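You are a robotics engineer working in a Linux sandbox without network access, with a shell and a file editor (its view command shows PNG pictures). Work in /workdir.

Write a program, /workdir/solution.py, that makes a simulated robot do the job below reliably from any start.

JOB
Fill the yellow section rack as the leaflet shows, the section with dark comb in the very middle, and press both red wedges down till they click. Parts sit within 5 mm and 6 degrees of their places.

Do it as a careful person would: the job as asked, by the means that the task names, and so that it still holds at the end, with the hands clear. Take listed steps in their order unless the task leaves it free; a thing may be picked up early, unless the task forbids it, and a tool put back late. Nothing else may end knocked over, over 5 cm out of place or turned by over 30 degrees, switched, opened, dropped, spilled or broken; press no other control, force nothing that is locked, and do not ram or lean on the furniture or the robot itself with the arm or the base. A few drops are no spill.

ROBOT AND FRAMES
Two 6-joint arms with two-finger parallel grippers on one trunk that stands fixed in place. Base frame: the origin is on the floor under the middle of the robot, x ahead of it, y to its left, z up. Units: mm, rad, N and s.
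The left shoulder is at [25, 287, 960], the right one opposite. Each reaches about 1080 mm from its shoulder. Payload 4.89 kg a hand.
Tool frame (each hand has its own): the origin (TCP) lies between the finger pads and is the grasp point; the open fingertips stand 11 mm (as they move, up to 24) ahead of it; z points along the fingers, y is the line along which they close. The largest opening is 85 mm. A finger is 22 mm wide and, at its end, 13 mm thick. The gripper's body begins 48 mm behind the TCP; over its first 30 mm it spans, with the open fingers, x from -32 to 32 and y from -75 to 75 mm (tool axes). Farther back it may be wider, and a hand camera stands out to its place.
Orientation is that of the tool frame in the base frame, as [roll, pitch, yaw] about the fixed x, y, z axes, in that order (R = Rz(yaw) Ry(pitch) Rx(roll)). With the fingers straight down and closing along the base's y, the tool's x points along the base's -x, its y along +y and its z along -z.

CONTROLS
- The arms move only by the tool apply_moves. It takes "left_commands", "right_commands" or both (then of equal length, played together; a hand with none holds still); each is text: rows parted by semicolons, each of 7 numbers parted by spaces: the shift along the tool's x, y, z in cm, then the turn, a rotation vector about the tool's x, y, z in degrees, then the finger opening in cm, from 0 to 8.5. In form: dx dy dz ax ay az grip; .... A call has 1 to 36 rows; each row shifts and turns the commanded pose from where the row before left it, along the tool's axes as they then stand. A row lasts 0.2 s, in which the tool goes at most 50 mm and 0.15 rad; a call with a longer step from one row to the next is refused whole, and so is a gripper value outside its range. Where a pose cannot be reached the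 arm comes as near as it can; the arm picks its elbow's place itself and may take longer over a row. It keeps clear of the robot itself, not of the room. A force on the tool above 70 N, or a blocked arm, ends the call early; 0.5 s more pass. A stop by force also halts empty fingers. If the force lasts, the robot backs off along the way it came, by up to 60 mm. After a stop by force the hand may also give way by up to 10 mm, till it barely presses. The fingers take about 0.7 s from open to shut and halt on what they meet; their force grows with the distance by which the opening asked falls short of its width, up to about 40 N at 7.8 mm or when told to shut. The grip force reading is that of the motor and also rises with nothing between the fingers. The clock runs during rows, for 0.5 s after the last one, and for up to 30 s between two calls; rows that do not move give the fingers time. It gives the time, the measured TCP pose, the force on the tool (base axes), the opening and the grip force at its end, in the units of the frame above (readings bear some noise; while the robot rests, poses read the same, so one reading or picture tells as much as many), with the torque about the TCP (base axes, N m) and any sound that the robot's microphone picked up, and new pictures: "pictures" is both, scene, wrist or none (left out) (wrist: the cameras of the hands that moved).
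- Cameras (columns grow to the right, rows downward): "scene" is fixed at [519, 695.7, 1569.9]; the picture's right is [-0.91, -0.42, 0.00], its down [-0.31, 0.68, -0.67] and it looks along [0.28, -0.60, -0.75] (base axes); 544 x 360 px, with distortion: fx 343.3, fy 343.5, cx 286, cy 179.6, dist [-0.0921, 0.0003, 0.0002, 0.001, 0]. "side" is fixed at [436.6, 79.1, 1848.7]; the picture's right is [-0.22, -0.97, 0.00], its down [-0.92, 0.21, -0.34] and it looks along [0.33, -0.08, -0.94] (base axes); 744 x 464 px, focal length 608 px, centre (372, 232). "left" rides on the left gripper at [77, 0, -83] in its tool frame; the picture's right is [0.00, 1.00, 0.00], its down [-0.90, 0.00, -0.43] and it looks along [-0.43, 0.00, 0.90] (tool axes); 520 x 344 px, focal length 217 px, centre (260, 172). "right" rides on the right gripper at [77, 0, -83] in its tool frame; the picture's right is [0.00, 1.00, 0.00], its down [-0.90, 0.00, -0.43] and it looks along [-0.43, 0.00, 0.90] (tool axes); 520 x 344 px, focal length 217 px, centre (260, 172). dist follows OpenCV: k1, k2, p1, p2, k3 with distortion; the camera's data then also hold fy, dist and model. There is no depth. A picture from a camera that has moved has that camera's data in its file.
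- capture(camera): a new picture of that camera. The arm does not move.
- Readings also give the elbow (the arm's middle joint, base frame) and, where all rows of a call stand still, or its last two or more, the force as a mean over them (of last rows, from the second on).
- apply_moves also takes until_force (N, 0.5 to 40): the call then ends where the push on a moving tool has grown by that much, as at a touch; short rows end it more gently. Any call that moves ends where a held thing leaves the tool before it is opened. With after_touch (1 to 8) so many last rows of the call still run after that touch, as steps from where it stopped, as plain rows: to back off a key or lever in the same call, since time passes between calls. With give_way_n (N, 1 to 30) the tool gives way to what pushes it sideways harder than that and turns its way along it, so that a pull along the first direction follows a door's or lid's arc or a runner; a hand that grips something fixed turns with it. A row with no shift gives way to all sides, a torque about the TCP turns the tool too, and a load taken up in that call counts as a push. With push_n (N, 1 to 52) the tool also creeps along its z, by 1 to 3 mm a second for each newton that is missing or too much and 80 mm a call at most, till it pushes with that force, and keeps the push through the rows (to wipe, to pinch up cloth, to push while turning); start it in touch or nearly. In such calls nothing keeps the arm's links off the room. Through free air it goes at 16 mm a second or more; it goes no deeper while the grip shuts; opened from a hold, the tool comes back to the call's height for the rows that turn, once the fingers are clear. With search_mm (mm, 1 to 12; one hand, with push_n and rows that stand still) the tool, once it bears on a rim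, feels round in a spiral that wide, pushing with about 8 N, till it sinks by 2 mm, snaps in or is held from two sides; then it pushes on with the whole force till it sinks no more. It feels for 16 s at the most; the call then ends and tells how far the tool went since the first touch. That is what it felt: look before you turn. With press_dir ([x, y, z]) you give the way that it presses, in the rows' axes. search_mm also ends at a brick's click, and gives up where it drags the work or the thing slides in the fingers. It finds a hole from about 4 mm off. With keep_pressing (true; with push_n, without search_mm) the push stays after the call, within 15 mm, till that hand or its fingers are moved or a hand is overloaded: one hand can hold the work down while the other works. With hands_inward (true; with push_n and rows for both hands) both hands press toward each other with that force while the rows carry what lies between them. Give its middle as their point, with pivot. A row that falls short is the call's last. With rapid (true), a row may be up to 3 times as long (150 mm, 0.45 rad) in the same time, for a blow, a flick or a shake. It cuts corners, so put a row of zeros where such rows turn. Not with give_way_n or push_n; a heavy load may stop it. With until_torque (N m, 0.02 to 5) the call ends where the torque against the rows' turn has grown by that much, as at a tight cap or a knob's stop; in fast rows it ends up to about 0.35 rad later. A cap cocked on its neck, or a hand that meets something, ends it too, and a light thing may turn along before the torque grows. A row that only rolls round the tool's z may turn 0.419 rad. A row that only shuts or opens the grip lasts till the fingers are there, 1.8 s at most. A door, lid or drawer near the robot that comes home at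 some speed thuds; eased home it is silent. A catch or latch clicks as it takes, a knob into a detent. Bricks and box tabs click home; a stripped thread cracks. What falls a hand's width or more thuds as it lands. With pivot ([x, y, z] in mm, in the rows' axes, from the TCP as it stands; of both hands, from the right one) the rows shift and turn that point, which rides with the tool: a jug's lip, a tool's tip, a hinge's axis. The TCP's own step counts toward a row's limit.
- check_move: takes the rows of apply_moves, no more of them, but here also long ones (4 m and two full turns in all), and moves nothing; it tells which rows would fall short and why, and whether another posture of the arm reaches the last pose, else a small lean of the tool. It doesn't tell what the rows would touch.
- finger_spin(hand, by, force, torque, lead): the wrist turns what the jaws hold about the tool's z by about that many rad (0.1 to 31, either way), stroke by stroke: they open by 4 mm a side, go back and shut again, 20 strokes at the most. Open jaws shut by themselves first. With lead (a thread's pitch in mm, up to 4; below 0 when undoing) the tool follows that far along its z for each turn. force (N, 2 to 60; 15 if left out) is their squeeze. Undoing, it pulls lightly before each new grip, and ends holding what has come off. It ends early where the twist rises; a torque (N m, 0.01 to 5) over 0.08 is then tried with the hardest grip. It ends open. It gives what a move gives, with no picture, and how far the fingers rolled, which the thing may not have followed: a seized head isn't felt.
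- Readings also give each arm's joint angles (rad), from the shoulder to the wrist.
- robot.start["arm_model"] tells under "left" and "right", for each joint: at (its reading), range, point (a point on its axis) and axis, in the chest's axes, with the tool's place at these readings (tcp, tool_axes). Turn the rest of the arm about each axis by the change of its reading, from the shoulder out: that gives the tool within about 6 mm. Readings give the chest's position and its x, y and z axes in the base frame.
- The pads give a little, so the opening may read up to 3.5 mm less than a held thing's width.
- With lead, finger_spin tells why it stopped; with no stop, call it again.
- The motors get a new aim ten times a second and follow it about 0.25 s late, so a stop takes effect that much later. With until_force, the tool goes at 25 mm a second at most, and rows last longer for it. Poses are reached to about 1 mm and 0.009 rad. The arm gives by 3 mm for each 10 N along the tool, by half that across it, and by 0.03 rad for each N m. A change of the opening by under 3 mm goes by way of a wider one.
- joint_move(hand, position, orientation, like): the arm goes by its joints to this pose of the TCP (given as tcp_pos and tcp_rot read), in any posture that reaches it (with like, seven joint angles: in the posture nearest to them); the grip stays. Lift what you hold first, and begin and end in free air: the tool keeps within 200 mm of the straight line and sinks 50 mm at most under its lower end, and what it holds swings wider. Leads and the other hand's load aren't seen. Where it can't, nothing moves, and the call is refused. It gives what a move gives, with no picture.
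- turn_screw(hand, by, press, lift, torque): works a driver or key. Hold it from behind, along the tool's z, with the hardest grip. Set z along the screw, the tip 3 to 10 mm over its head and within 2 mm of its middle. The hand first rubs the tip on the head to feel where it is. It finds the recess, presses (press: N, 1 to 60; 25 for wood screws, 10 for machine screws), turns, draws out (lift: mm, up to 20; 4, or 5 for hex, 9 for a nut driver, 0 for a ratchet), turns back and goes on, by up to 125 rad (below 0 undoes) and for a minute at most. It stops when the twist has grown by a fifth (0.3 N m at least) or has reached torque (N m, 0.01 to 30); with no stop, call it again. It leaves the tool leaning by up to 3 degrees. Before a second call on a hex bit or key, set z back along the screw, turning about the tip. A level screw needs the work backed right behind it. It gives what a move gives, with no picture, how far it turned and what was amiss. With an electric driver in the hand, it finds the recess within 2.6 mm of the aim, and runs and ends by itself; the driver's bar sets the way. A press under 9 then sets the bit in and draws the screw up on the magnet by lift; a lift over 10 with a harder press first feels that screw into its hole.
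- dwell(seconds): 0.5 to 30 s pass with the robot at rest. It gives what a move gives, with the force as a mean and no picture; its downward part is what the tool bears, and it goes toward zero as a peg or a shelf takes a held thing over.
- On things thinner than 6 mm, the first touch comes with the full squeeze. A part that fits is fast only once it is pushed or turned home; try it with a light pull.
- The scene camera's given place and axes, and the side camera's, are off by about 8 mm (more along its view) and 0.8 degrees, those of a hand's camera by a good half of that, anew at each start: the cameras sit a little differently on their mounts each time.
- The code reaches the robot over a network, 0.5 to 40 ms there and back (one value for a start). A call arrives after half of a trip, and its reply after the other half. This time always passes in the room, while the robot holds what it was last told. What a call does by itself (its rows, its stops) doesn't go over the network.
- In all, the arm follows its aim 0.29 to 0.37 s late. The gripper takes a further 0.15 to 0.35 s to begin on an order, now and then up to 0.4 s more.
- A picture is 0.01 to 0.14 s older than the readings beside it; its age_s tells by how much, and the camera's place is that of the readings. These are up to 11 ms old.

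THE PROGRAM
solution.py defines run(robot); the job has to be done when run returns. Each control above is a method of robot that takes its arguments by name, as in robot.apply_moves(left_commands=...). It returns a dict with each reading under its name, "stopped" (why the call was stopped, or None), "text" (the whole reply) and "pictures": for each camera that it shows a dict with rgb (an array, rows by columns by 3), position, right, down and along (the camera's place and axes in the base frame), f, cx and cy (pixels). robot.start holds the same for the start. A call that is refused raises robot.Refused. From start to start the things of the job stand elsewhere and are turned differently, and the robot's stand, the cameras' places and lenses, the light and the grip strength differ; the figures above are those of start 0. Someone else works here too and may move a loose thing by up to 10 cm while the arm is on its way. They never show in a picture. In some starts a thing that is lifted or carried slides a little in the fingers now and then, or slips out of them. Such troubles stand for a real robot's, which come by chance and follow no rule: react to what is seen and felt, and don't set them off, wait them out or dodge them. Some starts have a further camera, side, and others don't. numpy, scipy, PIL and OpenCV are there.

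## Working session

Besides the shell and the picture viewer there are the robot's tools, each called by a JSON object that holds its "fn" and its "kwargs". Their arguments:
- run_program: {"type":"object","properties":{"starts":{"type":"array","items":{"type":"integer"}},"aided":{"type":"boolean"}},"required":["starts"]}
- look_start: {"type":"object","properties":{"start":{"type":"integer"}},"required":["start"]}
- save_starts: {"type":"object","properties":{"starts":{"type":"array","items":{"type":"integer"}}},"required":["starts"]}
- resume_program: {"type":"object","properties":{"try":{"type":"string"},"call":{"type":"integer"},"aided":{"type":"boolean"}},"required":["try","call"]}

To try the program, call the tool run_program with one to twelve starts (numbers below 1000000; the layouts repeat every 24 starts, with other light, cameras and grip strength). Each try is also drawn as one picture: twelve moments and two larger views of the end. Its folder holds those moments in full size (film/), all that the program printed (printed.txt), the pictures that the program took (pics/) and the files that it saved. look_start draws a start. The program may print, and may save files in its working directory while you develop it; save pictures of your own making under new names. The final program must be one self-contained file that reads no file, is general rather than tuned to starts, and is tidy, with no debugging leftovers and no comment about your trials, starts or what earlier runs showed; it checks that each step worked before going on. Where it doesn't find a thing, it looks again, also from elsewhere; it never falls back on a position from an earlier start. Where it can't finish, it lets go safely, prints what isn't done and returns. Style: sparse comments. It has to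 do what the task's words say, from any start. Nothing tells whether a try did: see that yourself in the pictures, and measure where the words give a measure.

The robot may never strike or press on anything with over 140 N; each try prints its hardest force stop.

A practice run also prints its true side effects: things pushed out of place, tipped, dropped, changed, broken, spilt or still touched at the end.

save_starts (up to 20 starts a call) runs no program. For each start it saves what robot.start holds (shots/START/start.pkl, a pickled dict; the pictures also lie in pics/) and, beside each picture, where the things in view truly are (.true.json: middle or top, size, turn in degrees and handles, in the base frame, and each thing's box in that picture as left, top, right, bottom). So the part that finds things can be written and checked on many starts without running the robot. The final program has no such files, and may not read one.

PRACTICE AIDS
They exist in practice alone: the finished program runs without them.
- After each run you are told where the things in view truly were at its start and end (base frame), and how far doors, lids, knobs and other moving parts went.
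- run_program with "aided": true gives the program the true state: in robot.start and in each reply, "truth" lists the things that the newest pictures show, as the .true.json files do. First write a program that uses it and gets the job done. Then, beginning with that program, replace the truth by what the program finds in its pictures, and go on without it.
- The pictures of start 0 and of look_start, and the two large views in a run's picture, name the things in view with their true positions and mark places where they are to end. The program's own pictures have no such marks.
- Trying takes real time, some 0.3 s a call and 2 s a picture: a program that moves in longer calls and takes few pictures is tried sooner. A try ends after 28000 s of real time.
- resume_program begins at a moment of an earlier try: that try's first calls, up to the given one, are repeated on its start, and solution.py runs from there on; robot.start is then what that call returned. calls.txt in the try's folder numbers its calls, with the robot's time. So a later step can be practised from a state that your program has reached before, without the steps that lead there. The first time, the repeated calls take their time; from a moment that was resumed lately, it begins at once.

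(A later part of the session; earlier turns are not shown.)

```bash
cd /workdir; cat src/c_hand.py src/d_scene.py
```

```text
# ---------------------------------------------------------------- hands

HOME = tool((0, 0, 0))


def fingertip(opening):
    """How far the fingertips stand ahead of the TCP."""
    return float(np.interp(opening, [0, 12, 41, 60, 85], [24.2, 24.2, 22.3, 19, 11]))


def gripper_boxes(opening, camera=True):
    half, tip = opening / 2, fingertip(opening)
    boxes = [box((-32, 32), (-42, 42), (-250, -57))] + [box((32, 92), (-48, 48), (-125, -80))] * camera
    for s in (-1, 1):
        boxes += [box((-11.5, 11.5), (s * (half - 1), s * (half + 13)), (tip - 40, tip)),
                  box((-18, 18), (s * max(half - 6, 0), s * (half + 22)), (-70, tip - 40)),
                  box((-18, 18), (0, s * max(half + 30, 62)), (-90, tip - 64))]
    return boxes


class Hand:
    def __init__(self, robot, readings, name):
        self.robot, self.readings, self.name = robot, readings, name
        self.side = 1 if name == 'left' else -1
        self.grip = min(self.opening, 85.0)
        self.mount = np.eye(4)
        self.bias = np.zeros(3)
        self.held, self.hold = None, None
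        self.heard = ''
        self.base = np.array(readings['arm_model'][name]['point'][0]) + readings['chest position']

    def read(self, key):
        return np.array(self.readings[f'{self.name}_{key}'], float)

    @property
    def pose(self):
        pose = frame(self.read('tcp_pos') + self.bias)
        pose[:3, :3] = Rotation.from_euler('xyz', self.read('tcp_rot')).as_matrix()
        return pose

    @property
    def opening(self):
        return float(self.read('grip_width'))

    def wrist(self, pose):
        """Spare reach at a pose, and where the outermost wrist joint lies."""
        centre = pose[:3, 3] - 242 * pose[:3, 2] - self.base
        angle = np.arctan2(centre[1], centre[0]) + self.side * np.arcsin(134 / max(norm(centre[:2]), 135))
        across = np.array([-np.sin(angle), np.cos(angle), 0])
        link = np.cross(pose[:3, 2], across)
        joint = centre - 100 * link / norm(link) + self.side * 134 * across
        return 817 - norm(joint), joint + self.base

    def spare(self, pose):
        return self.wrist(pose)[0]

    def raised(self, pose, height, pivot=None):
        """The pose lifted, and leant back about the pivot's long axis as far as the reach demands."""
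        pivot = frame(pose[:3, 3]) if pivot is None else pivot
        for lean in np.arange(0, 25, 0.5):
            lifted = shifted(pivot @ frame(turn=(0, -lean, 0)) @ inv(pivot) @ pose, height * UP)
            if self.spare(lifted) > 9:
                break
        return lifted

    def play(self, rows, **options):
        """Runs rows of (shift, turn) in tool axes; returns why they were stopped, if so."""
        for first in range(0, len(rows), 36):
            text = '; '.join(' '.join(f'{v:.4f}' for v in (*np.divide(shift, 10), *turn, self.grip / 10))
                             for shift, turn in rows[first:first + 36])
            reply = self.robot.apply_moves(**{self.name + '_commands': text}, **options)
            self.readings.update(reply)
            self.heard += str(reply.get('heard') or '')
            trace(self, rows, options, reply)
            if self.held and self.grip == 0 and self.opening < self.held.shape.grip_width / 2:
                raise Slipped(f'the {self.held.shape.name} left the fingers')
            if reply['stopped']:
                return reply['stopped']
        return None

    def still(self, rows=1):
        return self.play([(np.zeros(3), np.zeros(3))] * rows)

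    def fingers(self, opening):
        self.grip = opening
        self.still(2)

    def route(self, targets, step, turn_step=7.0):
        """Poses along straight lines; the turn never passes the wrist's far stop."""
        poses = [self.pose]
        for target in targets:
            start = poses[-1]
            a, b = turn_of(start @ inv(HOME)), turn_of(target @ inv(HOME))
            line = target[:3, 3] - start[:3, 3]
            count = int(max(1, np.ceil(norm(line) / step), np.ceil(norm(b - a) / turn_step)))
            poses += [frame(start[:3, 3] + line * k, a + (b - a) * k) @ HOME
                      for k in np.arange(1, count + 1) / count]
        return poses

    def move(self, *targets, step=40.0, **options):
        for goals in (targets, targets[-1:]):
            poses = self.route(goals, step)
            steps = [inv(a) @ b for a, b in zip(poses, poses[1:])]
            rows = [(s[:3, 3], turn_of(s)) for s in steps]
            if options:
                return self.play(rows, **options)
            stopped = self.play(rows + [(np.zeros(3), np.zeros(3))])
            miss = norm((self.pose - targets[-1])[:3, 3])
            if stopped or not 6 < miss < 30:
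                break
        if stopped or miss > 15:
            raise Trouble(f'the {self.name} hand did not get to its place ({stopped or "fell short"})')
        return None

    def shift(self, by, step=2.0, **options):
        """A shift in base axes that leaves the commanded orientation alone."""
        count = int(max(1, np.ceil(norm(by) / step)))
        return self.play([(self.pose[:3, :3].T @ by / count, np.zeros(3))] * count, **options)

    def aim(self, point, target, axes=np.eye(3), within=(0.6, 0.6, 0.8), tries=5):
        """Brings a point given in tool axes onto a target, by shifts alone."""
        for _ in range(tries):
            miss = axes.T @ (target - carry(self.pose, point))
            if (abs(miss) <= within).all():
                return
            self.shift(axes @ np.where(abs(miss) > np.divide(within, 2), miss, 0), step=2.0)

    def align(self, target, within=0.4):
        for _ in range(3):
            miss = turn_of(inv(self.pose) @ target)
            if abs(miss).max() <= within:
                return
            count = int(np.ceil(norm(miss)))
            self.play([(np.zeros(3), miss / count)] * count)

    def load(self):
        """Force and torque on the resting tool."""
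        self.still(4)
        return self.read('mean force'), self.read('moment')
# ---------------------------------------------------------------- what is where

STOCK = {SECTION: 9, FOLLOWER: 1, SEPARATOR: 2, WEDGE: 2}
LEAST_SCORE = {SECTION: 0.6, FOLLOWER: 0.6, SEPARATOR: 0.33, WEDGE: 0.7, RACK: 0.35}
LEAST_SUPPORT = {SECTION: 0.6, FOLLOWER: 0.5, SEPARATOR: 0.5, WEDGE: 0.45, RACK: 0.7}
ANGLES = {SECTION: np.arange(-90, 90, 4), WEDGE: np.arange(-90, 90, 6), RACK: np.arange(-36, 37, 1.5),
          FOLLOWER: np.arange(-36, 37, 0.8), SEPARATOR: np.arange(-36, 37, 0.6)}
LEANING = (30, 30, 0, 0, 2, 10)


class Scene:
    def __init__(self, robot):
        self.robot, self.readings = robot, dict(robot.start)
        self.hands = [Hand(robot, self.readings, name) for name in ('left', 'right')]
        self.rack = None
        self.loose, self.placed = [], []

    def other(self, hand):
        return self.hands[hand is self.hands[0]]

    def things(self):
        for thing in self.placed:
            thing.pose = self.rack.pose @ thing.seat
        held = [hand for hand in self.hands if hand.held]
        for hand in held:
            hand.held.pose = hand.pose @ hand.hold
        return [self.rack] + self.loose + self.placed + [hand.held for hand in held]

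    def local(self, pose):
        return inv(self.rack.pose) @ pose

    def park(self, hand):
        rest = tool((560, hand.side * 380, 1050))
        if norm(hand.pose[:3, 3] - rest[:3, 3]) > 30:
            self.travel(hand, rest)

    def travel(self, hand, target):
        """Moves an empty hand above everything on the table."""
        start, safe = hand.pose, TABLE + 175
        way = [hand.raised(start, safe - start[2, 3])] if start[2, 3] < safe - 10 else []
        if target[2, 3] < safe - 10:
            way.append(hand.raised(target, safe - target[2, 3]))
        hand.move(*way, target)

    def look(self, hand, pose=None):
        if pose is not None:
            self.travel(hand, pose)
        picture = self.robot.capture(camera=hand.name)['pictures'][hand.name]
        record(self, hand, picture)
        return View(picture, hand, self.hands)

    def round_of_views(self, hand, calibrating):
        s, (x, y) = hand.side, self.rack.at[:2]
        x, y = min(x, 780), np.clip(y, -60, 100)
        poses = [tool((790, s * 350, 990), s * 270, 10)]
        if calibrating:
            poses += [tool((x, y + s * 40, 950), s * 270, 10), tool((x + 10, y, 930), 180, 15)]
        poses += [tool((x, y + s * 20, 940), s * 90, 10), tool((860, s * 100, 950), s * 90),
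                  tool((790, s * 250, 1000), s * 90, 10)]
        return [self.look(hand, hand.raised(pose, 0)) for pose in poses]

    def calibrate(self, hand):
        """Finds the rack and, from several views of it, how the hand's camera really sits."""
        self.park(self.other(hand))
        for attempt in range(4):
            views = [self.look(hand, tool((700 - 30 * attempt, hand.side * (300 - 90 * attempt), 1040)))]
            score, pose = search(RACK.outline, RACK.tint, views, frame((760, 0, RACK.top)), (180, 220),
                                 ANGLES[RACK], grain=3)[0]
            if score < LEAST_SCORE[RACK]:
                continue
            self.rack = Thing(RACK, pose)
            views += self.round_of_views(hand, True)
            hand.mount = np.eye(4)
            fit({self.rack: STANDING}, views, radii=(12, 9, 7, 5, 3), mounts=[hand])
            for view in views:
                view.mask()
            fit({self.rack: STANDING}, views, radii=(2, 1.5), mounts=[hand])
            note('calibrated', hand.name, self.rack, hand.mount)
            if self.rack.support > 0.85:
                return views
        raise Trouble('the rack was not found')

    def survey(self):
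        left, right = self.hands
        views = self.calibrate(right)
        by_right = self.rack.at
        self.take_stock(views, (SECTION,))
        more = self.calibrate(left)
        if norm(self.rack.at - by_right) < 4:
            right.bias = self.rack.at - by_right
        self.take_stock(views + more)
        self.find_dark_comb(views + more)

    def resurvey(self, first):
        """Forgets the loose things and looks for them anew."""
        views = []
        for hand in (self.other(first), first):
            self.park(self.other(hand))
            hand.fingers(85)
            views += [self.look(hand, tool((690, hand.side * 280, 1040)))] + self.round_of_views(hand, False)
        self.find_rack(first, views[-5:])
        self.loose = []
        self.take_stock(views)
        self.find_dark_comb(views)

    def vacant(self, thing):
        """Whether a thing at this place would be clear of all the others."""
        line = carry(thing.pose, [(0, k * thing.shape.size[1], 0) for k in (-0.4, -0.2, 0, 0.2, 0.4)])
        for other in self.things():
            reach = other.shape.size[:2] / 2 + (thing.shape.size[0] / 2 - 3, 0)
            if other is not thing and (abs(carry(inv(other.pose), line)[:, :2]) < np.maximum(reach, 8)).all(1).any():
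                return False
        return True

    def confirm(self, thing, views, radii=(6, 4, 2.5, 1.5)):
        fit({thing: LEANING if thing.shape is SEPARATOR else STANDING}, views, self.things(), radii)
        thing.pose = frame((*thing.at[:2], thing.shape.top), (0, 0, (yaw_of(thing.pose) + 90) % 180 - 90))
        note('confirm', len(views), thing)
        return thing.support > LEAST_SUPPORT[thing.shape]

    def candidates(self, shape, views, centre, span, count):
        angles = ANGLES[shape]
        for board in self.loose:
            if shape is SEPARATOR and board.shape is FOLLOWER:
                angles = yaw_of(board.pose) + np.arange(-2, 2.1, 0.5)
        places = search(shape.outline, shape.tint, views, frame((*centre, shape.top)), span, angles, count,
                        grain=1.5 if shape in (SEPARATOR, WEDGE) else 2)
        note('candidates', shape.name, [round(score, 2) for score, _ in places])
        return [pose for score, pose in places if score > LEAST_SCORE[shape]]

    def take_stock(self, views, shapes=tuple(STOCK)):
        for shape in shapes:
            missing = STOCK[shape] - sum(t.shape is shape for t in self.loose + self.placed)
            span = (240, 580) if shape in (SECTION, WEDGE) else (200, 220)
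            for pose in self.candidates(shape, views, (820, 0), span, STOCK[shape] + 5) if missing else ():
                thing = Thing(shape, pose)
                if missing and self.vacant(thing) and self.confirm(thing, views, (4, 2.5, 1.5)):
                    self.loose.append(thing)
                    missing -= 1

    def comb_shade(self, section, views):
        points = carry(section.pose, [(x, y, z) for x in (-2.5, 2.5) for y in range(-36, 37, 8)
                                      for z in range(-88, -20, 6)])
        solids = [t.solid() for t in self.things()]
        colours = [np.zeros((0, 3))]
        for view in views:
            sight = carry(inv(section.pose), view.camera[:3, 3]) + (0, 0, 54)
            if abs(sight[0]) > 0.3 * norm(sight):
                colours.append(view.colours(points, solids))
        colours = np.vstack(colours)
        if len(colours) < 10:
            return np.nan
        red, green, _ = np.median(colours, 0)
        return green * green / max(red, 1)

    def face_view(self, section, attempt):
        hand = self.hands[bool(section.at[1] < 0)]
        self.park(self.other(hand))
        back, inward, pitch = ((50, 0, -30), (20, 70, -20), (80, -20, -40))[attempt % 3]
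        spot = carry(section.pose, (-back, -hand.side * inward, 100))
        spot[1] = np.clip(spot[1], -380, 500)
        hand.grip = 85
        return self.look(hand, hand.raised(tool(spot, np.clip(yaw_of(section.pose), -40, 40) + 180, pitch), 0))

    def find_dark_comb(self, views):
        """Marks the section whose comb is clearly darker than the others'."""
        sections = [t for t in self.loose if t.shape is SECTION]
        if any(t.dark for t in self.placed) or len(sections) < 2:
            return
        looks = np.zeros(len(sections), int)
        for _ in range(7):
            shades = np.array([self.comb_shade(t, views) for t in sections])
            note('shades', np.round(shades, 1))
            order = np.argsort(shades)
            hidden = np.flatnonzero(np.isnan(shades) & (looks < 2))
            if not len(hidden) and shades[order[0]] < min(0.75 * shades[order[1]], 0.6 * np.nanmedian(shades)):
                sections[order[0]].dark = True
                return
            doubtful = hidden[0] if len(hidden) else min(order[:2], key=lambda i: looks[i])
            views = views + [self.face_view(sections[doubtful], looks[doubtful])]
            looks[doubtful] += 1

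    def relocate(self, thing, views):
        """Confirms a thing where it was, or else searches around there."""
        before = thing.pose
        if self.confirm(thing, views) and norm(thing.at - before[:3, 3]) < 12:
            return True
        for thing.pose in self.candidates(thing.shape, views, before[:2, 3], (130, 130), 5):
            if (thing is self.rack or self.vacant(thing)) and self.confirm(thing, views):
                return True
        thing.pose = before
        return False

    def find_rack(self, hand, views):
        if self.relocate(self.rack, views):
            return
        looker = self.other(hand) if hand.held else hand
        if hand.held:
            hand.move(hand.raised(shifted(hand.pose, (0, hand.side * 150, 0)), 20))
        x, y = self.rack.at[:2]
        for spot in ((x - 40, y + looker.side * 110, 1030), (x - 90, y + looker.side * 190, 1060)):
            if self.relocate(self.rack, [self.look(looker, looker.raised(tool(spot), 0))]):
                if hand.held:
                    self.park(looker)
                return
        raise Trouble('the rack was not found')
```

```bash
cd /workdir; cat src/e_job.py; cat dev/trace.py dev/lg.py dev/show.py
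```

```text
# ---------------------------------------------------------------- the job
# Places are given in the rack's frame: x toward its far wall, z up from its rim.

ROWS = (65.6, 13.1, -39.4)
GROOVES = (38.9, -13.55)
FOLLOWER_SLOT = -70.3
WEDGE_SLOTS = ((-83.6, 85.0), (-83.6, -85.0))
WEDGE_TOP = 24.5
SECTION_TOP = 18.0
OUTERMOST_WRIST = -530.0
DEPTH = {SECTION: 10, SEPARATOR: 15, FOLLOWER: 13, WEDGE: 18}
OPENING = {SECTION: 53, SEPARATOR: 18, FOLLOWER: 27, WEDGE: 62}
SECTION.grip_width, WEDGE.grip_width = 43, 46


class Job(Scene):

    # ------------------------------------------------------------ picking up

    def grasps(self, thing, hand):
        """Hand poses in the thing's frame, with their costs."""
        shape, s = thing.shape, hand.side
        tip = fingertip(shape.grip_width)
        if shape is WEDGE:
            options = [(0, 180, 0, 0)]
        elif shape is SECTION:
            options = [(0, s * 90, pitch, abs(pitch)) for pitch in range(-24, 25, 4)]
        else:
            options = [(s * along, s * 270, pitch, along / 2.5 + pitch)
                       for along in range(30, 131, 10) for pitch in range(15, 46, 5)]
        return [(cost, tool((0, along, -DEPTH[shape]), heading, pitch) @ frame((0, 0, -tip)))
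                for along, heading, pitch, cost in options]

    def best_grasp(self, thing, hands, seat):
        """The cheapest grasp that reaches both the thing and its seat and keeps the wrist off the wall."""
        choices = []
        for hand in hands:
            for cost, grasp in self.grasps(thing, hand):
                there = thing.pose @ grasp
                spare = min(hand.spare(shifted(there, 15 * UP)),
                            hand.spare(self.rack.pose @ shifted(seat @ grasp, 125 * UP)))
                outside = OUTERMOST_WRIST - hand.wrist(there)[1][1]
                choices.append((cost + 20 * max(12 - spare, 0) + 2 * max(outside, 0), spare, hand, grasp))
        _, spare, hand, grasp = min(choices, key=lambda choice: choice[0])
        note('grasp', hand.name, thing, round(spare, 1), np.round(grasp[:3, 3]), np.round(180 - tilt_of(grasp)))
        if spare < 1:
            raise Trouble(f'a {thing.shape.name} is out of reach')
        return hand, grasp

    def approach(self, thing, hands, seat):
        """Hovers over the thing until it is seen right where it was thought to be."""
        for _ in range(4):
            hand, grasp = self.best_grasp(thing, hands, seat)
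            self.park(self.other(hand))
            hand.grip, before = OPENING[thing.shape], thing.pose
            views = [self.look(hand, hand.raised(thing.pose @ grasp, 55))]
            if not self.relocate(thing, views):
                hand.grip = 85
                spot = (min(thing.at[0], 820), np.clip(thing.at[1], -360, 480), 1010)
                views = [self.look(hand, hand.raised(tool(spot, heading, 12), 0))
                         for heading in (hand.side * 90, 180, hand.side * 270)]
                if not self.relocate(thing, views):
                    raise Trouble(f'a {thing.shape.name} is not where it was')
            elif norm(thing.at - before[:3, 3]) < 6 and abs(yaw_of(inv(before) @ thing.pose)) < 4:
                return hand, grasp
        raise Trouble(f'a {thing.shape.name} keeps changing its place')

    def pick(self, thing, hands, seat):
        hand, grasp = self.approach(thing, hands, seat)
        target, shape = thing.pose @ grasp, thing.shape
        above = shifted(target, (DEPTH[shape] + 8) * UP)
        hand.move(above, step=12)
        hand.align(target)
        hand.aim((0, 0, 0), above[:3, 3], within=(0.8, 0.8, 3))
        if hand.shift(target[:3, 3] - hand.pose[:3, 3], step=3, until_force=5):
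            raise Trouble(f'the fingers met something beside a {shape.name}')
        hand.aim((0, 0, 0), target[:3, 3], within=(1, 1, 1), tries=2)
        hand.fingers(0)
        if abs(hand.opening - shape.grip_width) > 1.5 + 0.08 * shape.grip_width:
            hand.fingers(OPENING[shape])
            raise Trouble(f'the fingers did not close on a {shape.name}')
        hand.held, hand.hold = thing, inv(hand.pose) @ thing.pose
        hand.hold[1, 3] -= carry(hand.hold, (0, 0, -DEPTH[shape]))[1]
        self.loose.remove(thing)
        start, foot = hand.pose, thing.pose @ frame((0, 0, -shape.size[2]))
        clear = RACK.top + SECTION_TOP + 14 - foot[2, 3]
        hand.move(hand.raised(start, 10, foot), hand.raised(start, 24, foot), step=5)
        hand.move(*(hand.raised(start, height, foot) for height in (50, 80, 105, clear)), step=25)
        return hand

    # ------------------------------------------------------------ moving what is held

    def hand_for(self, hand, seat):
        return self.rack.pose @ seat @ inv(hand.hold)

    def put(self, hand, point, target, within=(0.5, 0.5, 1.0)):
        """Brings a point of the held thing to a place in the rack."""
        hand.aim(carry(hand.hold, point), carry(self.rack.pose, target), self.rack.pose[:3, :3], within)

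    def where(self, hand, point):
        return carry(self.local(hand.pose @ hand.hold), point)

    def finger_room(self, hand, floor):
        """How far the hand may sink before a fingertip gets to this height."""
        tips = carry(self.local(hand.pose), [(x, 0, fingertip(hand.opening)) for x in (-11, 11)])
        return tips[:, 2].min() - floor

    def check_hold(self, hand, views, freedom, guesses):
        """Measures how the held thing sits in the fingers."""
        thing, others, fits = hand.held, self.things(), []
        for guess in [np.eye(4)] + guesses:
            thing.pose = hand.pose @ hand.hold @ guess
            fit({thing: freedom}, views, others, (10, 7, 4, 2.5, 1.5))
            fits.append((thing.support, thing.pose))
            if thing.support > 0.75:
                break
        support, pose = max(fits, key=lambda item: item[0])
        note('hold', [round(f[0], 2) for f in fits], inv(hand.pose @ hand.hold) @ pose)
        if support < 0.45:
            raise Trouble(f'the held {thing.shape.name} cannot be made out')
        hand.hold = inv(hand.pose) @ pose

    def hover(self, hand, seat, observer=None):
        """Holds the thing over its seat, and measures the rack and the hold there."""
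        shape = hand.held.shape
        height = SECTION_TOP + 14 + shape.size[2] - seat[2, 3]
        for _ in range(4):
            before, hold = self.rack.pose, hand.hold
            hand.move(hand.raised(self.hand_for(hand, shifted(seat, height * UP)), 0), step=30)
            views = [self.look(hand)]
            if observer:
                views.append(self.look(observer, self.watch_post(observer)))
            self.find_rack(hand, views)
            if norm(self.rack.at - before[:3, 3]) > 8 or abs(yaw_of(self.local(before))) > 3:
                continue
            if observer:
                fit({self.rack: (1, 0.3, 0, 0, 0, 0.3)}, views[:1], self.things(), (2, 1.5))
                guesses = [frame((0, y, z), (turn, 0, 0)) for turn in (0, -4, 4, -9, 9) for y, z in ((0, -5), (9, 0), (-9, 0))]
                self.check_hold(hand, views[1:], (0.2, 10, 10, 5, 0.1, 0.05), guesses)
            else:
                guesses = [frame((0, 0, z), (turn, 0, 0)) for z in (-4, 0) for turn in (0, -6, 6)]
                self.check_hold(hand, views, (3, 6, 6, 5, 1.5, 1), guesses)
            change = inv(hold) @ hand.hold
            if norm(change[:3, 3]) < 6 and norm(turn_of(change)) < 3:
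                return
        raise Trouble(f'the {shape.name} does not keep its place over the rack')

    def watch_post(self, hand):
        hand.grip = 85
        spot = carry(self.rack.pose, (-120, hand.side * 155, 160))
        return tool(spot, yaw_of(self.rack.pose) + 180 - hand.side * 20, -45)

    def release(self, hand, seat):
        thing = hand.held
        hand.held = None
        hand.fingers(min(hand.opening + 9, 85))
        thing.seat = seat
        self.placed.append(thing)
        hand.move(hand.raised(hand.pose, 55), step=20)
        return thing

    def inspect(self, thing, views, freedom=(3, 3, 3, 2, 2, 3)):
        """Measures a placed thing; returns how far it is off the seat it was given."""
        self.relocate(self.rack, views)
        others, meant = self.things(), thing.seat
        fit({thing: freedom}, views, others)
        miss = inv(meant) @ self.local(thing.pose)
        note('placed', thing, self.local(thing.pose), miss)
        if thing.support > 0.45:
            thing.seat = self.local(thing.pose)
            return miss
        return None

    # ------------------------------------------------------------ sections

    def lower_section(self, hand, seat, aside, last):
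        """Lowers the held section clear of its neighbours, then sidles it into its place."""
        foot, (x, y, _) = (0, 0, -108), seat[:3, 3]
        entry = shifted(seat, (-3.5, aside, 108 + 6))
        hand.move(self.hand_for(hand, entry), step=10)
        hand.align(self.hand_for(hand, entry))
        self.put(hand, foot, (x - 3.5, y + aside, SECTION_TOP + 6), (1, 1, 3))
        if last:
            if hand.shift((7 - self.where(hand, foot)[2]) * UP, step=3, until_force=3):
                return False
            self.put(hand, foot, (x - 3.5, y, 6), (1, 0.4, 2))
        depth = self.where(hand, foot)[2] - (SECTION_TOP - 108 + 3)
        room = self.finger_room(hand, SECTION_TOP + 3 if x < ROWS[0] - 10 else 3)
        goal = self.where(hand, foot)[2] - min(depth, room)
        for force in (3, 6):
            if self.where(hand, foot)[2] > goal + 1.5:
                hand.shift((goal - self.where(hand, foot)[2]) * UP, step=4, until_force=force)
            if self.where(hand, foot)[2] > -8:
                return False
        if self.where(hand, foot)[2] > goal + 4:
            return False
        self.put(hand, (0, 0, -70), (x, y, goal + 38 - 1), (0.4, 0.5, 0.8))
        if depth < room:
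            hand.shift(-4 * UP, step=1, until_force=2.5)
        return True

    def place_section(self, section, hand, row, column, first_side):
        """Each row is filled from one end, so that the last section finds all the spare room."""
        beside = [t.seat[1, 3] for t in self.placed if t.shape is SECTION and abs(t.seat[0, 3] - ROWS[row]) < 20]
        last = len(beside) == 2
        if last:
            y = column * min((column * beside[-1] + 108 + 109.5) / 2, 108.6)
        elif beside:
            y = first_side * max(first_side * beside[-1] - 108.4, 0)
        else:
            y = column * 109.1
        seat = frame((ROWS[row], y, SECTION_TOP))
        hand = self.pick(section, [hand], seat)
        for _ in range(4):
            self.hover(hand, shifted(seat, (-3.5, hand.side * (0 if column else 90), 0)))
            if not column:
                hand.move(self.hand_for(hand, shifted(seat, (-3.5, 0, 122))), step=20)
            if self.lower_section(hand, seat, -4 * first_side, last):
                self.release(hand, seat)
                self.inspect(section, [self.look(hand)])
                return
            hand.shift((SECTION_TOP + 12 - self.where(hand, (0, 0, -108))[2]) * UP, step=6)
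        raise Trouble('a section does not go into its place')

    def next_section(self, hand, dark):
        sections = [t for t in self.loose if t.shape is SECTION and t.dark == dark]
        if not sections or not any(t.dark for t in self.loose + self.placed):
            raise Trouble(f'no section with {"dark" if dark else "new"} comb was found')
        return min(sections, key=lambda t: t.at[0] + 1000 * (hand.side * (t.at[1] - self.rack.at[1]) < 0))

    def fill_slot(self, row, column, first_side):
        dark = (row, column) == (1, 0)
        side = column or sum(np.sign(t.at[1] - self.rack.at[1]) for t in self.loose
                             if t.shape is SECTION and t.dark == dark) + first_side * 1.5 * (not dark)
        hand = self.hands[bool(side < 0)]
        self.place_section(self.next_section(hand, dark), hand, row, column, first_side)

    # ------------------------------------------------------------ boards and wedges

    def bearing(self, hand, point, unloaded):
        """The upward force on a point of the held thing."""
        force, moment = (now - before for now, before in zip(hand.load(), unloaded))
        lever = np.cross(hand.pose[:3, :3] @ carry(hand.hold, point), UP) / 1000
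        return (force[2] / 0.3 ** 2 + moment @ lever / 0.03 ** 2) / (1 / 0.3 ** 2 + lever @ lever / 0.03 ** 2)

    def feel_in(self, hand, point, axis, depth, unloaded, touch):
        """Sinks a point of the held thing below the rim; while it bears on the rim, sweeps for the opening."""
        way = self.rack.pose[:3, axis]
        sweep = [0.7 * (-1) ** leg for leg in range(5) for _ in range(2 * leg + 2)]
        for _ in range(60):
            force = self.bearing(hand, point, unloaded)
            height = self.where(hand, point)[2]
            note('feel', round(force, 2), np.round(self.where(hand, point), 2))
            if force < touch:
                if height < -depth:
                    return True
                hand.shift(-1.6 * UP, step=0.8)
            elif sweep:
                hand.shift(way * sweep.pop(0), step=0.35)
            else:
                break
        return False

    def lower_board(self, hand, seat, nudge):
        """Leads the end far from the hand into the rack first, then the other."""
        shape, s = hand.held.shape, hand.side
        x, half, high = seat[0, 3], shape.size[1] / 2, shape.size[2]
        far, near = np.array([0, -s * half, -high]), np.array([0, s * half, -high])
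        slant = 1.5 if shape is SEPARATOR else 0.8

        def pose(back, height, turn):
            corner = frame((x - back, -s * half + nudge, height), (s * turn, 0, 0))
            return self.hand_for(hand, corner @ frame(-far))

        hand.move(pose(4, SECTION_TOP + 6, slant), step=10)
        hand.align(pose(4, 0, slant), 0.3)
        self.put(hand, far, (x - 4, -s * half + nudge, SECTION_TOP + 6), (1, 1, 3))
        unloaded = hand.load()
        if hand.shift((4 - self.where(hand, far)[2]) * UP, step=3, until_force=3):
            return False
        self.put(hand, far, (x, -s * half + nudge, 2), (0.25, 0.7, 1))
        if not self.feel_in(hand, far, 0, 3.5, unloaded, 0.6):
            return False
        height = min(self.where(hand, near)[2], 2)
        self.put(hand, near, (x, s * half + nudge, height), (0.25, 1, 1))
        if not self.feel_in(hand, near, 0, 3.5, unloaded, 1.1):
            return False
        hand.move(pose(0, self.where(hand, far)[2] - 3, 0), step=2, until_force=5)
        for _ in range(2):
            room = self.finger_room(hand, SECTION_TOP + 2)
            if room > 2:
                hand.shift(-room * UP, step=4, until_force=5)
        return self.finger_room(hand, SECTION_TOP + 2) < 8

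    def place_board(self, shape, x):
        boards = [t for t in self.loose if t.shape is shape]
        if not boards:
            raise Trouble(f'no {shape.name} was found')
        board = min(boards, key=lambda t: t.at[0])
        seat = frame((x, 0, shape.size[2] - 90))
        hand = self.pick(board, self.hands, seat)
        observer = self.other(hand)
        for nudge in (0, 1.5, -1.5, 0):
            self.hover(hand, shifted(seat, (-4, 0, 0)), observer)
            if self.lower_board(hand, seat, nudge):
                self.release(hand, seat)
                self.inspect(board, [self.look(observer), self.look(hand)], (1, 3, 10, 3, 0.3, 0.3))
                return
            lowest = min(self.where(hand, (0, k * shape.size[1] / 2, -shape.size[2]))[2] for k in (-1, 1))
            hand.shift((SECTION_TOP + 12 - lowest) * UP, step=5)
        raise Trouble(f'the {shape.name} does not go into its place')

    def place_wedge(self, x, y):
        wedges = [t for t in self.loose if t.shape is WEDGE]
        if not wedges:
            raise Trouble('no wedge was found')
        wedge, seat, tip = min(wedges, key=lambda t: t.at[0]), frame((x, y, WEDGE_TOP)), (0, 0, -96)
        hand = self.pick(wedge, self.hands, seat)
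        self.hover(hand, seat)
        hand.move(self.hand_for(hand, shifted(seat, (0, 0, 78))), step=10)
        hand.align(self.hand_for(hand, seat))
        self.put(hand, tip, (x, y, 4), (0.5, 0.4, 1))
        for i in range(22):
            hand.shift(-(8 if i < 7 else 3) * UP, step=2, until_force=8)
            f = hand.load()[0]
            note('W', np.round(self.where(hand, (0, 0, 0)), 1), f, hand.heard)
            if f[2] > 14 or self.where(hand, (0, 0, 0))[2] < 24:
                break
        top = self.where(hand, (0, 0, 0))[2]
        self.release(hand, seat)
        wedge.seat = shifted(seat, (top - WEDGE_TOP) * UP)
        self.inspect(wedge, [self.look(hand)])
        hand.fingers(0)
        hand.aim((0, 0, 24.2), carry(self.rack.pose, (x, y, top + 4)))
        for i in range(30):
            hand.shift(-2 * UP, step=1, until_force=10)
            f = hand.load()[0]
            z = carry(self.local(hand.pose), (0, 0, 24.2))
            note('P', np.round(z, 1), f, hand.heard)
            if f[2] > 50 or z[2] < 19:
                break
        hand.shift(70 * UP, step=10)
        hand.fingers(85)
        wedge.seat = seat
        self.inspect(wedge, [self.look(hand)])

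    def recover(self):
        for hand in self.hands:
            if hand.held and hand.opening < hand.held.shape.grip_width / 2:
                hand.held = None
                hand.fingers(40)
                hand.move(hand.raised(hand.pose, 60))
                self.look(hand)
                self.resurvey(hand)
                return
        if any(hand.held for hand in self.hands):
            raise SystemExit('trouble while holding')
        self.resurvey(self.hands[0])

    def work(self):
        self.survey()
        steps = []
        for row, side in enumerate((1, -1, 1)):
            steps += [(self.fill_slot, row, column, side) for column in (side, 0, -side)]
            steps += [(self.place_board, SEPARATOR, GROOVES[row]) if row < 2 else (self.place_board, FOLLOWER, FOLLOWER_SLOT)]
        steps += [(self.place_wedge, x, y) for x, y in WEDGE_SLOTS]
        for step, *arguments in steps:
            for attempt in range(3):
                try:
                    step(*arguments)
                    break
                except Trouble as trouble:
                    note('TROUBLE', trouble)
                    if attempt == 2:
                        raise
                    self.recover()
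        for hand in self.hands:
            self.park(hand)


def run(robot):
    Job(robot).work()
    print('.\n' * 700)
import pickle, os
def _f(a):
    if isinstance(a, Thing): return f"<{a.shape.name}{'*' if a.dark else ''} {_f(a.pose)} sup={a.support:.2f}/{a.seen}>"
    if isinstance(a, np.ndarray) and a.shape == (4, 4): return f"{np.round(a[:3,3],1).tolist()}{np.round(turn_of(a),2).tolist()}"
    return str(a).replace('np.float64', '')
def note(*a): print(' '.join(_f(x) for x in a), flush=True)
def trace(hand, rows, options, reply):
    p = hand.pose; n = hand.name; _S['calls'] += 1
    extra = {k: v for k, v in reply.items() if 'sound' in k or 'heard' in k}
    print(f"   [{_S['calls']} {n[0]} t={reply['clock']:.1f} n={len(rows)} {options.get('until_force') or ''} p={np.round(p[:3,3],1).tolist()} r={np.round(turn_of(p @ inv(HOME)),2).tolist()} F={reply[n+'_ft_force']} M={reply[n+'_moment']} w={hand.opening} {(reply['stopped'] or '')[:100]} {extra or ''}]", flush=True)
_S = dict(calls=0, n=0)
def record(scene, hand, picture):
    _S['calls'] += 1; _S['n'] += 1
    print(f"   [{_S['calls']} picture {_S['n']} {hand.name}]")
    T = scene.things() if scene.rack else []
    d = dict(pic={k: v for k, v in picture.items() if k != 'rgb'}, jpg=cv2.imencode('.png', picture['rgb'])[1], hand=hand.name, call=_S['calls'],
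             hands={h.name: dict(pose=h.pose, opening=h.opening, mount=h.mount, bias=h.bias, grip=h.grip, base=h.base, hold=h.hold, held=T.index(h.held) if h.held else None) for h in scene.hands},
             things=[dict(name=t.shape.name, pose=t.pose, dark=t.dark, seat=t.seat, kind='placed' if t in scene.placed else 'loose' if t in scene.loose else '') for t in T])
    with open('log.pkl', 'ab') as f: pickle.dump(d, f)
import sys,glob,pickle,time
for f in ('a_core','b_vision','c_hand'): exec(open(f'/workdir/src/{f}.py').read())
SH={s.name:s for s in (SECTION,WEDGE,RACK,SEPARATOR,FOLLOWER)}
class FH:
    def __init__(s,n,d): s.name=n; s.__dict__.update(d)
def records(run):
    out=[]
    with open(f'/workdir/runs/{run}/log.pkl','rb') as f:
        while True:
            try: out.append(pickle.load(f))
            except EOFError: return out
def view(d):
    H={n:FH(n,d['hands'][n]) for n in d['hands']}
    p=dict(d['pic']); p['rgb']=cv2.imdecode(d['jpg'],1)
    v=View(p,H[d['hand']],list(H.values())); v.H=H; v.rgb=p['rgb']
    T=[]
    for t in d['things']:
        x=Thing(SH[t['name']],t['pose']); x.dark=t['dark']; x.seat=t['seat']; x.kind=t['kind']; T.append(x)
    return v,T
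def render(v,things,crop=None,z=2,only=None,pts=None):
    a=cv2.resize(np.ascontiguousarray(v.rgb[...,::-1]),None,fx=z,fy=z,interpolation=cv2.INTER_CUBIC)
    so=[t.solid() for t in things]
    L=[]
    for t in (things if only is None else only):
        P=carry(t.pose,t.shape.points); L.append(P[v.shows(P,so)])
    if pts is not None: L.append(np.array(pts))
    for P in L:
        for u in v.project(P)[0] if len(P) else (): cv2.circle(a,tuple(np.round(((u+.5)*z-.5)*8).astype(int)),7,(255,255,0),-1,cv2.LINE_AA,3)
    if crop: a=a[int(crop[1]*z):int(crop[3]*z),int(crop[0]*z):int(crop[2]*z)]
    return a
def grid(ims,cols,out='/workdir/v/a.png'):
    h=max(i.shape[0] for i in ims); w=max(i.shape[1] for i in ims)
    ims=[np.pad(i,((0,h-i.shape[0]),(0,w-i.shape[1]),(0,0))) for i in ims]
    while len(ims)%cols: ims.append(ims[0]*0)
    cv2.imwrite(out,np.vstack([np.hstack(ims[i:i+cols]) for i in range(0,len(ims),cols)]))
"""show.py RUN calls [cols] [zoom] [plain]: logged pictures by picture number, with the model drawn in"""
from lg import *
R=records(sys.argv[1]); idx=eval('list('+sys.argv[2]+')'); cols=int(sys.argv[3]) if len(sys.argv)>3 else 3; z=float(sys.argv[4]) if len(sys.argv)>4 else 1.2
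ims=[]
for k in idx:
    if k>len(R): continue
    v,T=view(R[k-1]); v.rgb=np.clip(255*(v.rgb/255.)**.75,0,255).astype(np.uint8)
    a=render(v,T,z=z,only=[] if len(sys.argv)>5 else None); cv2.putText(a,f"{k} c{R[k-1]['call']} {R[k-1]['hand']}",(4,14),0,0.5,(0,255,255),1); ims.append(a)
grid(ims,cols)
```

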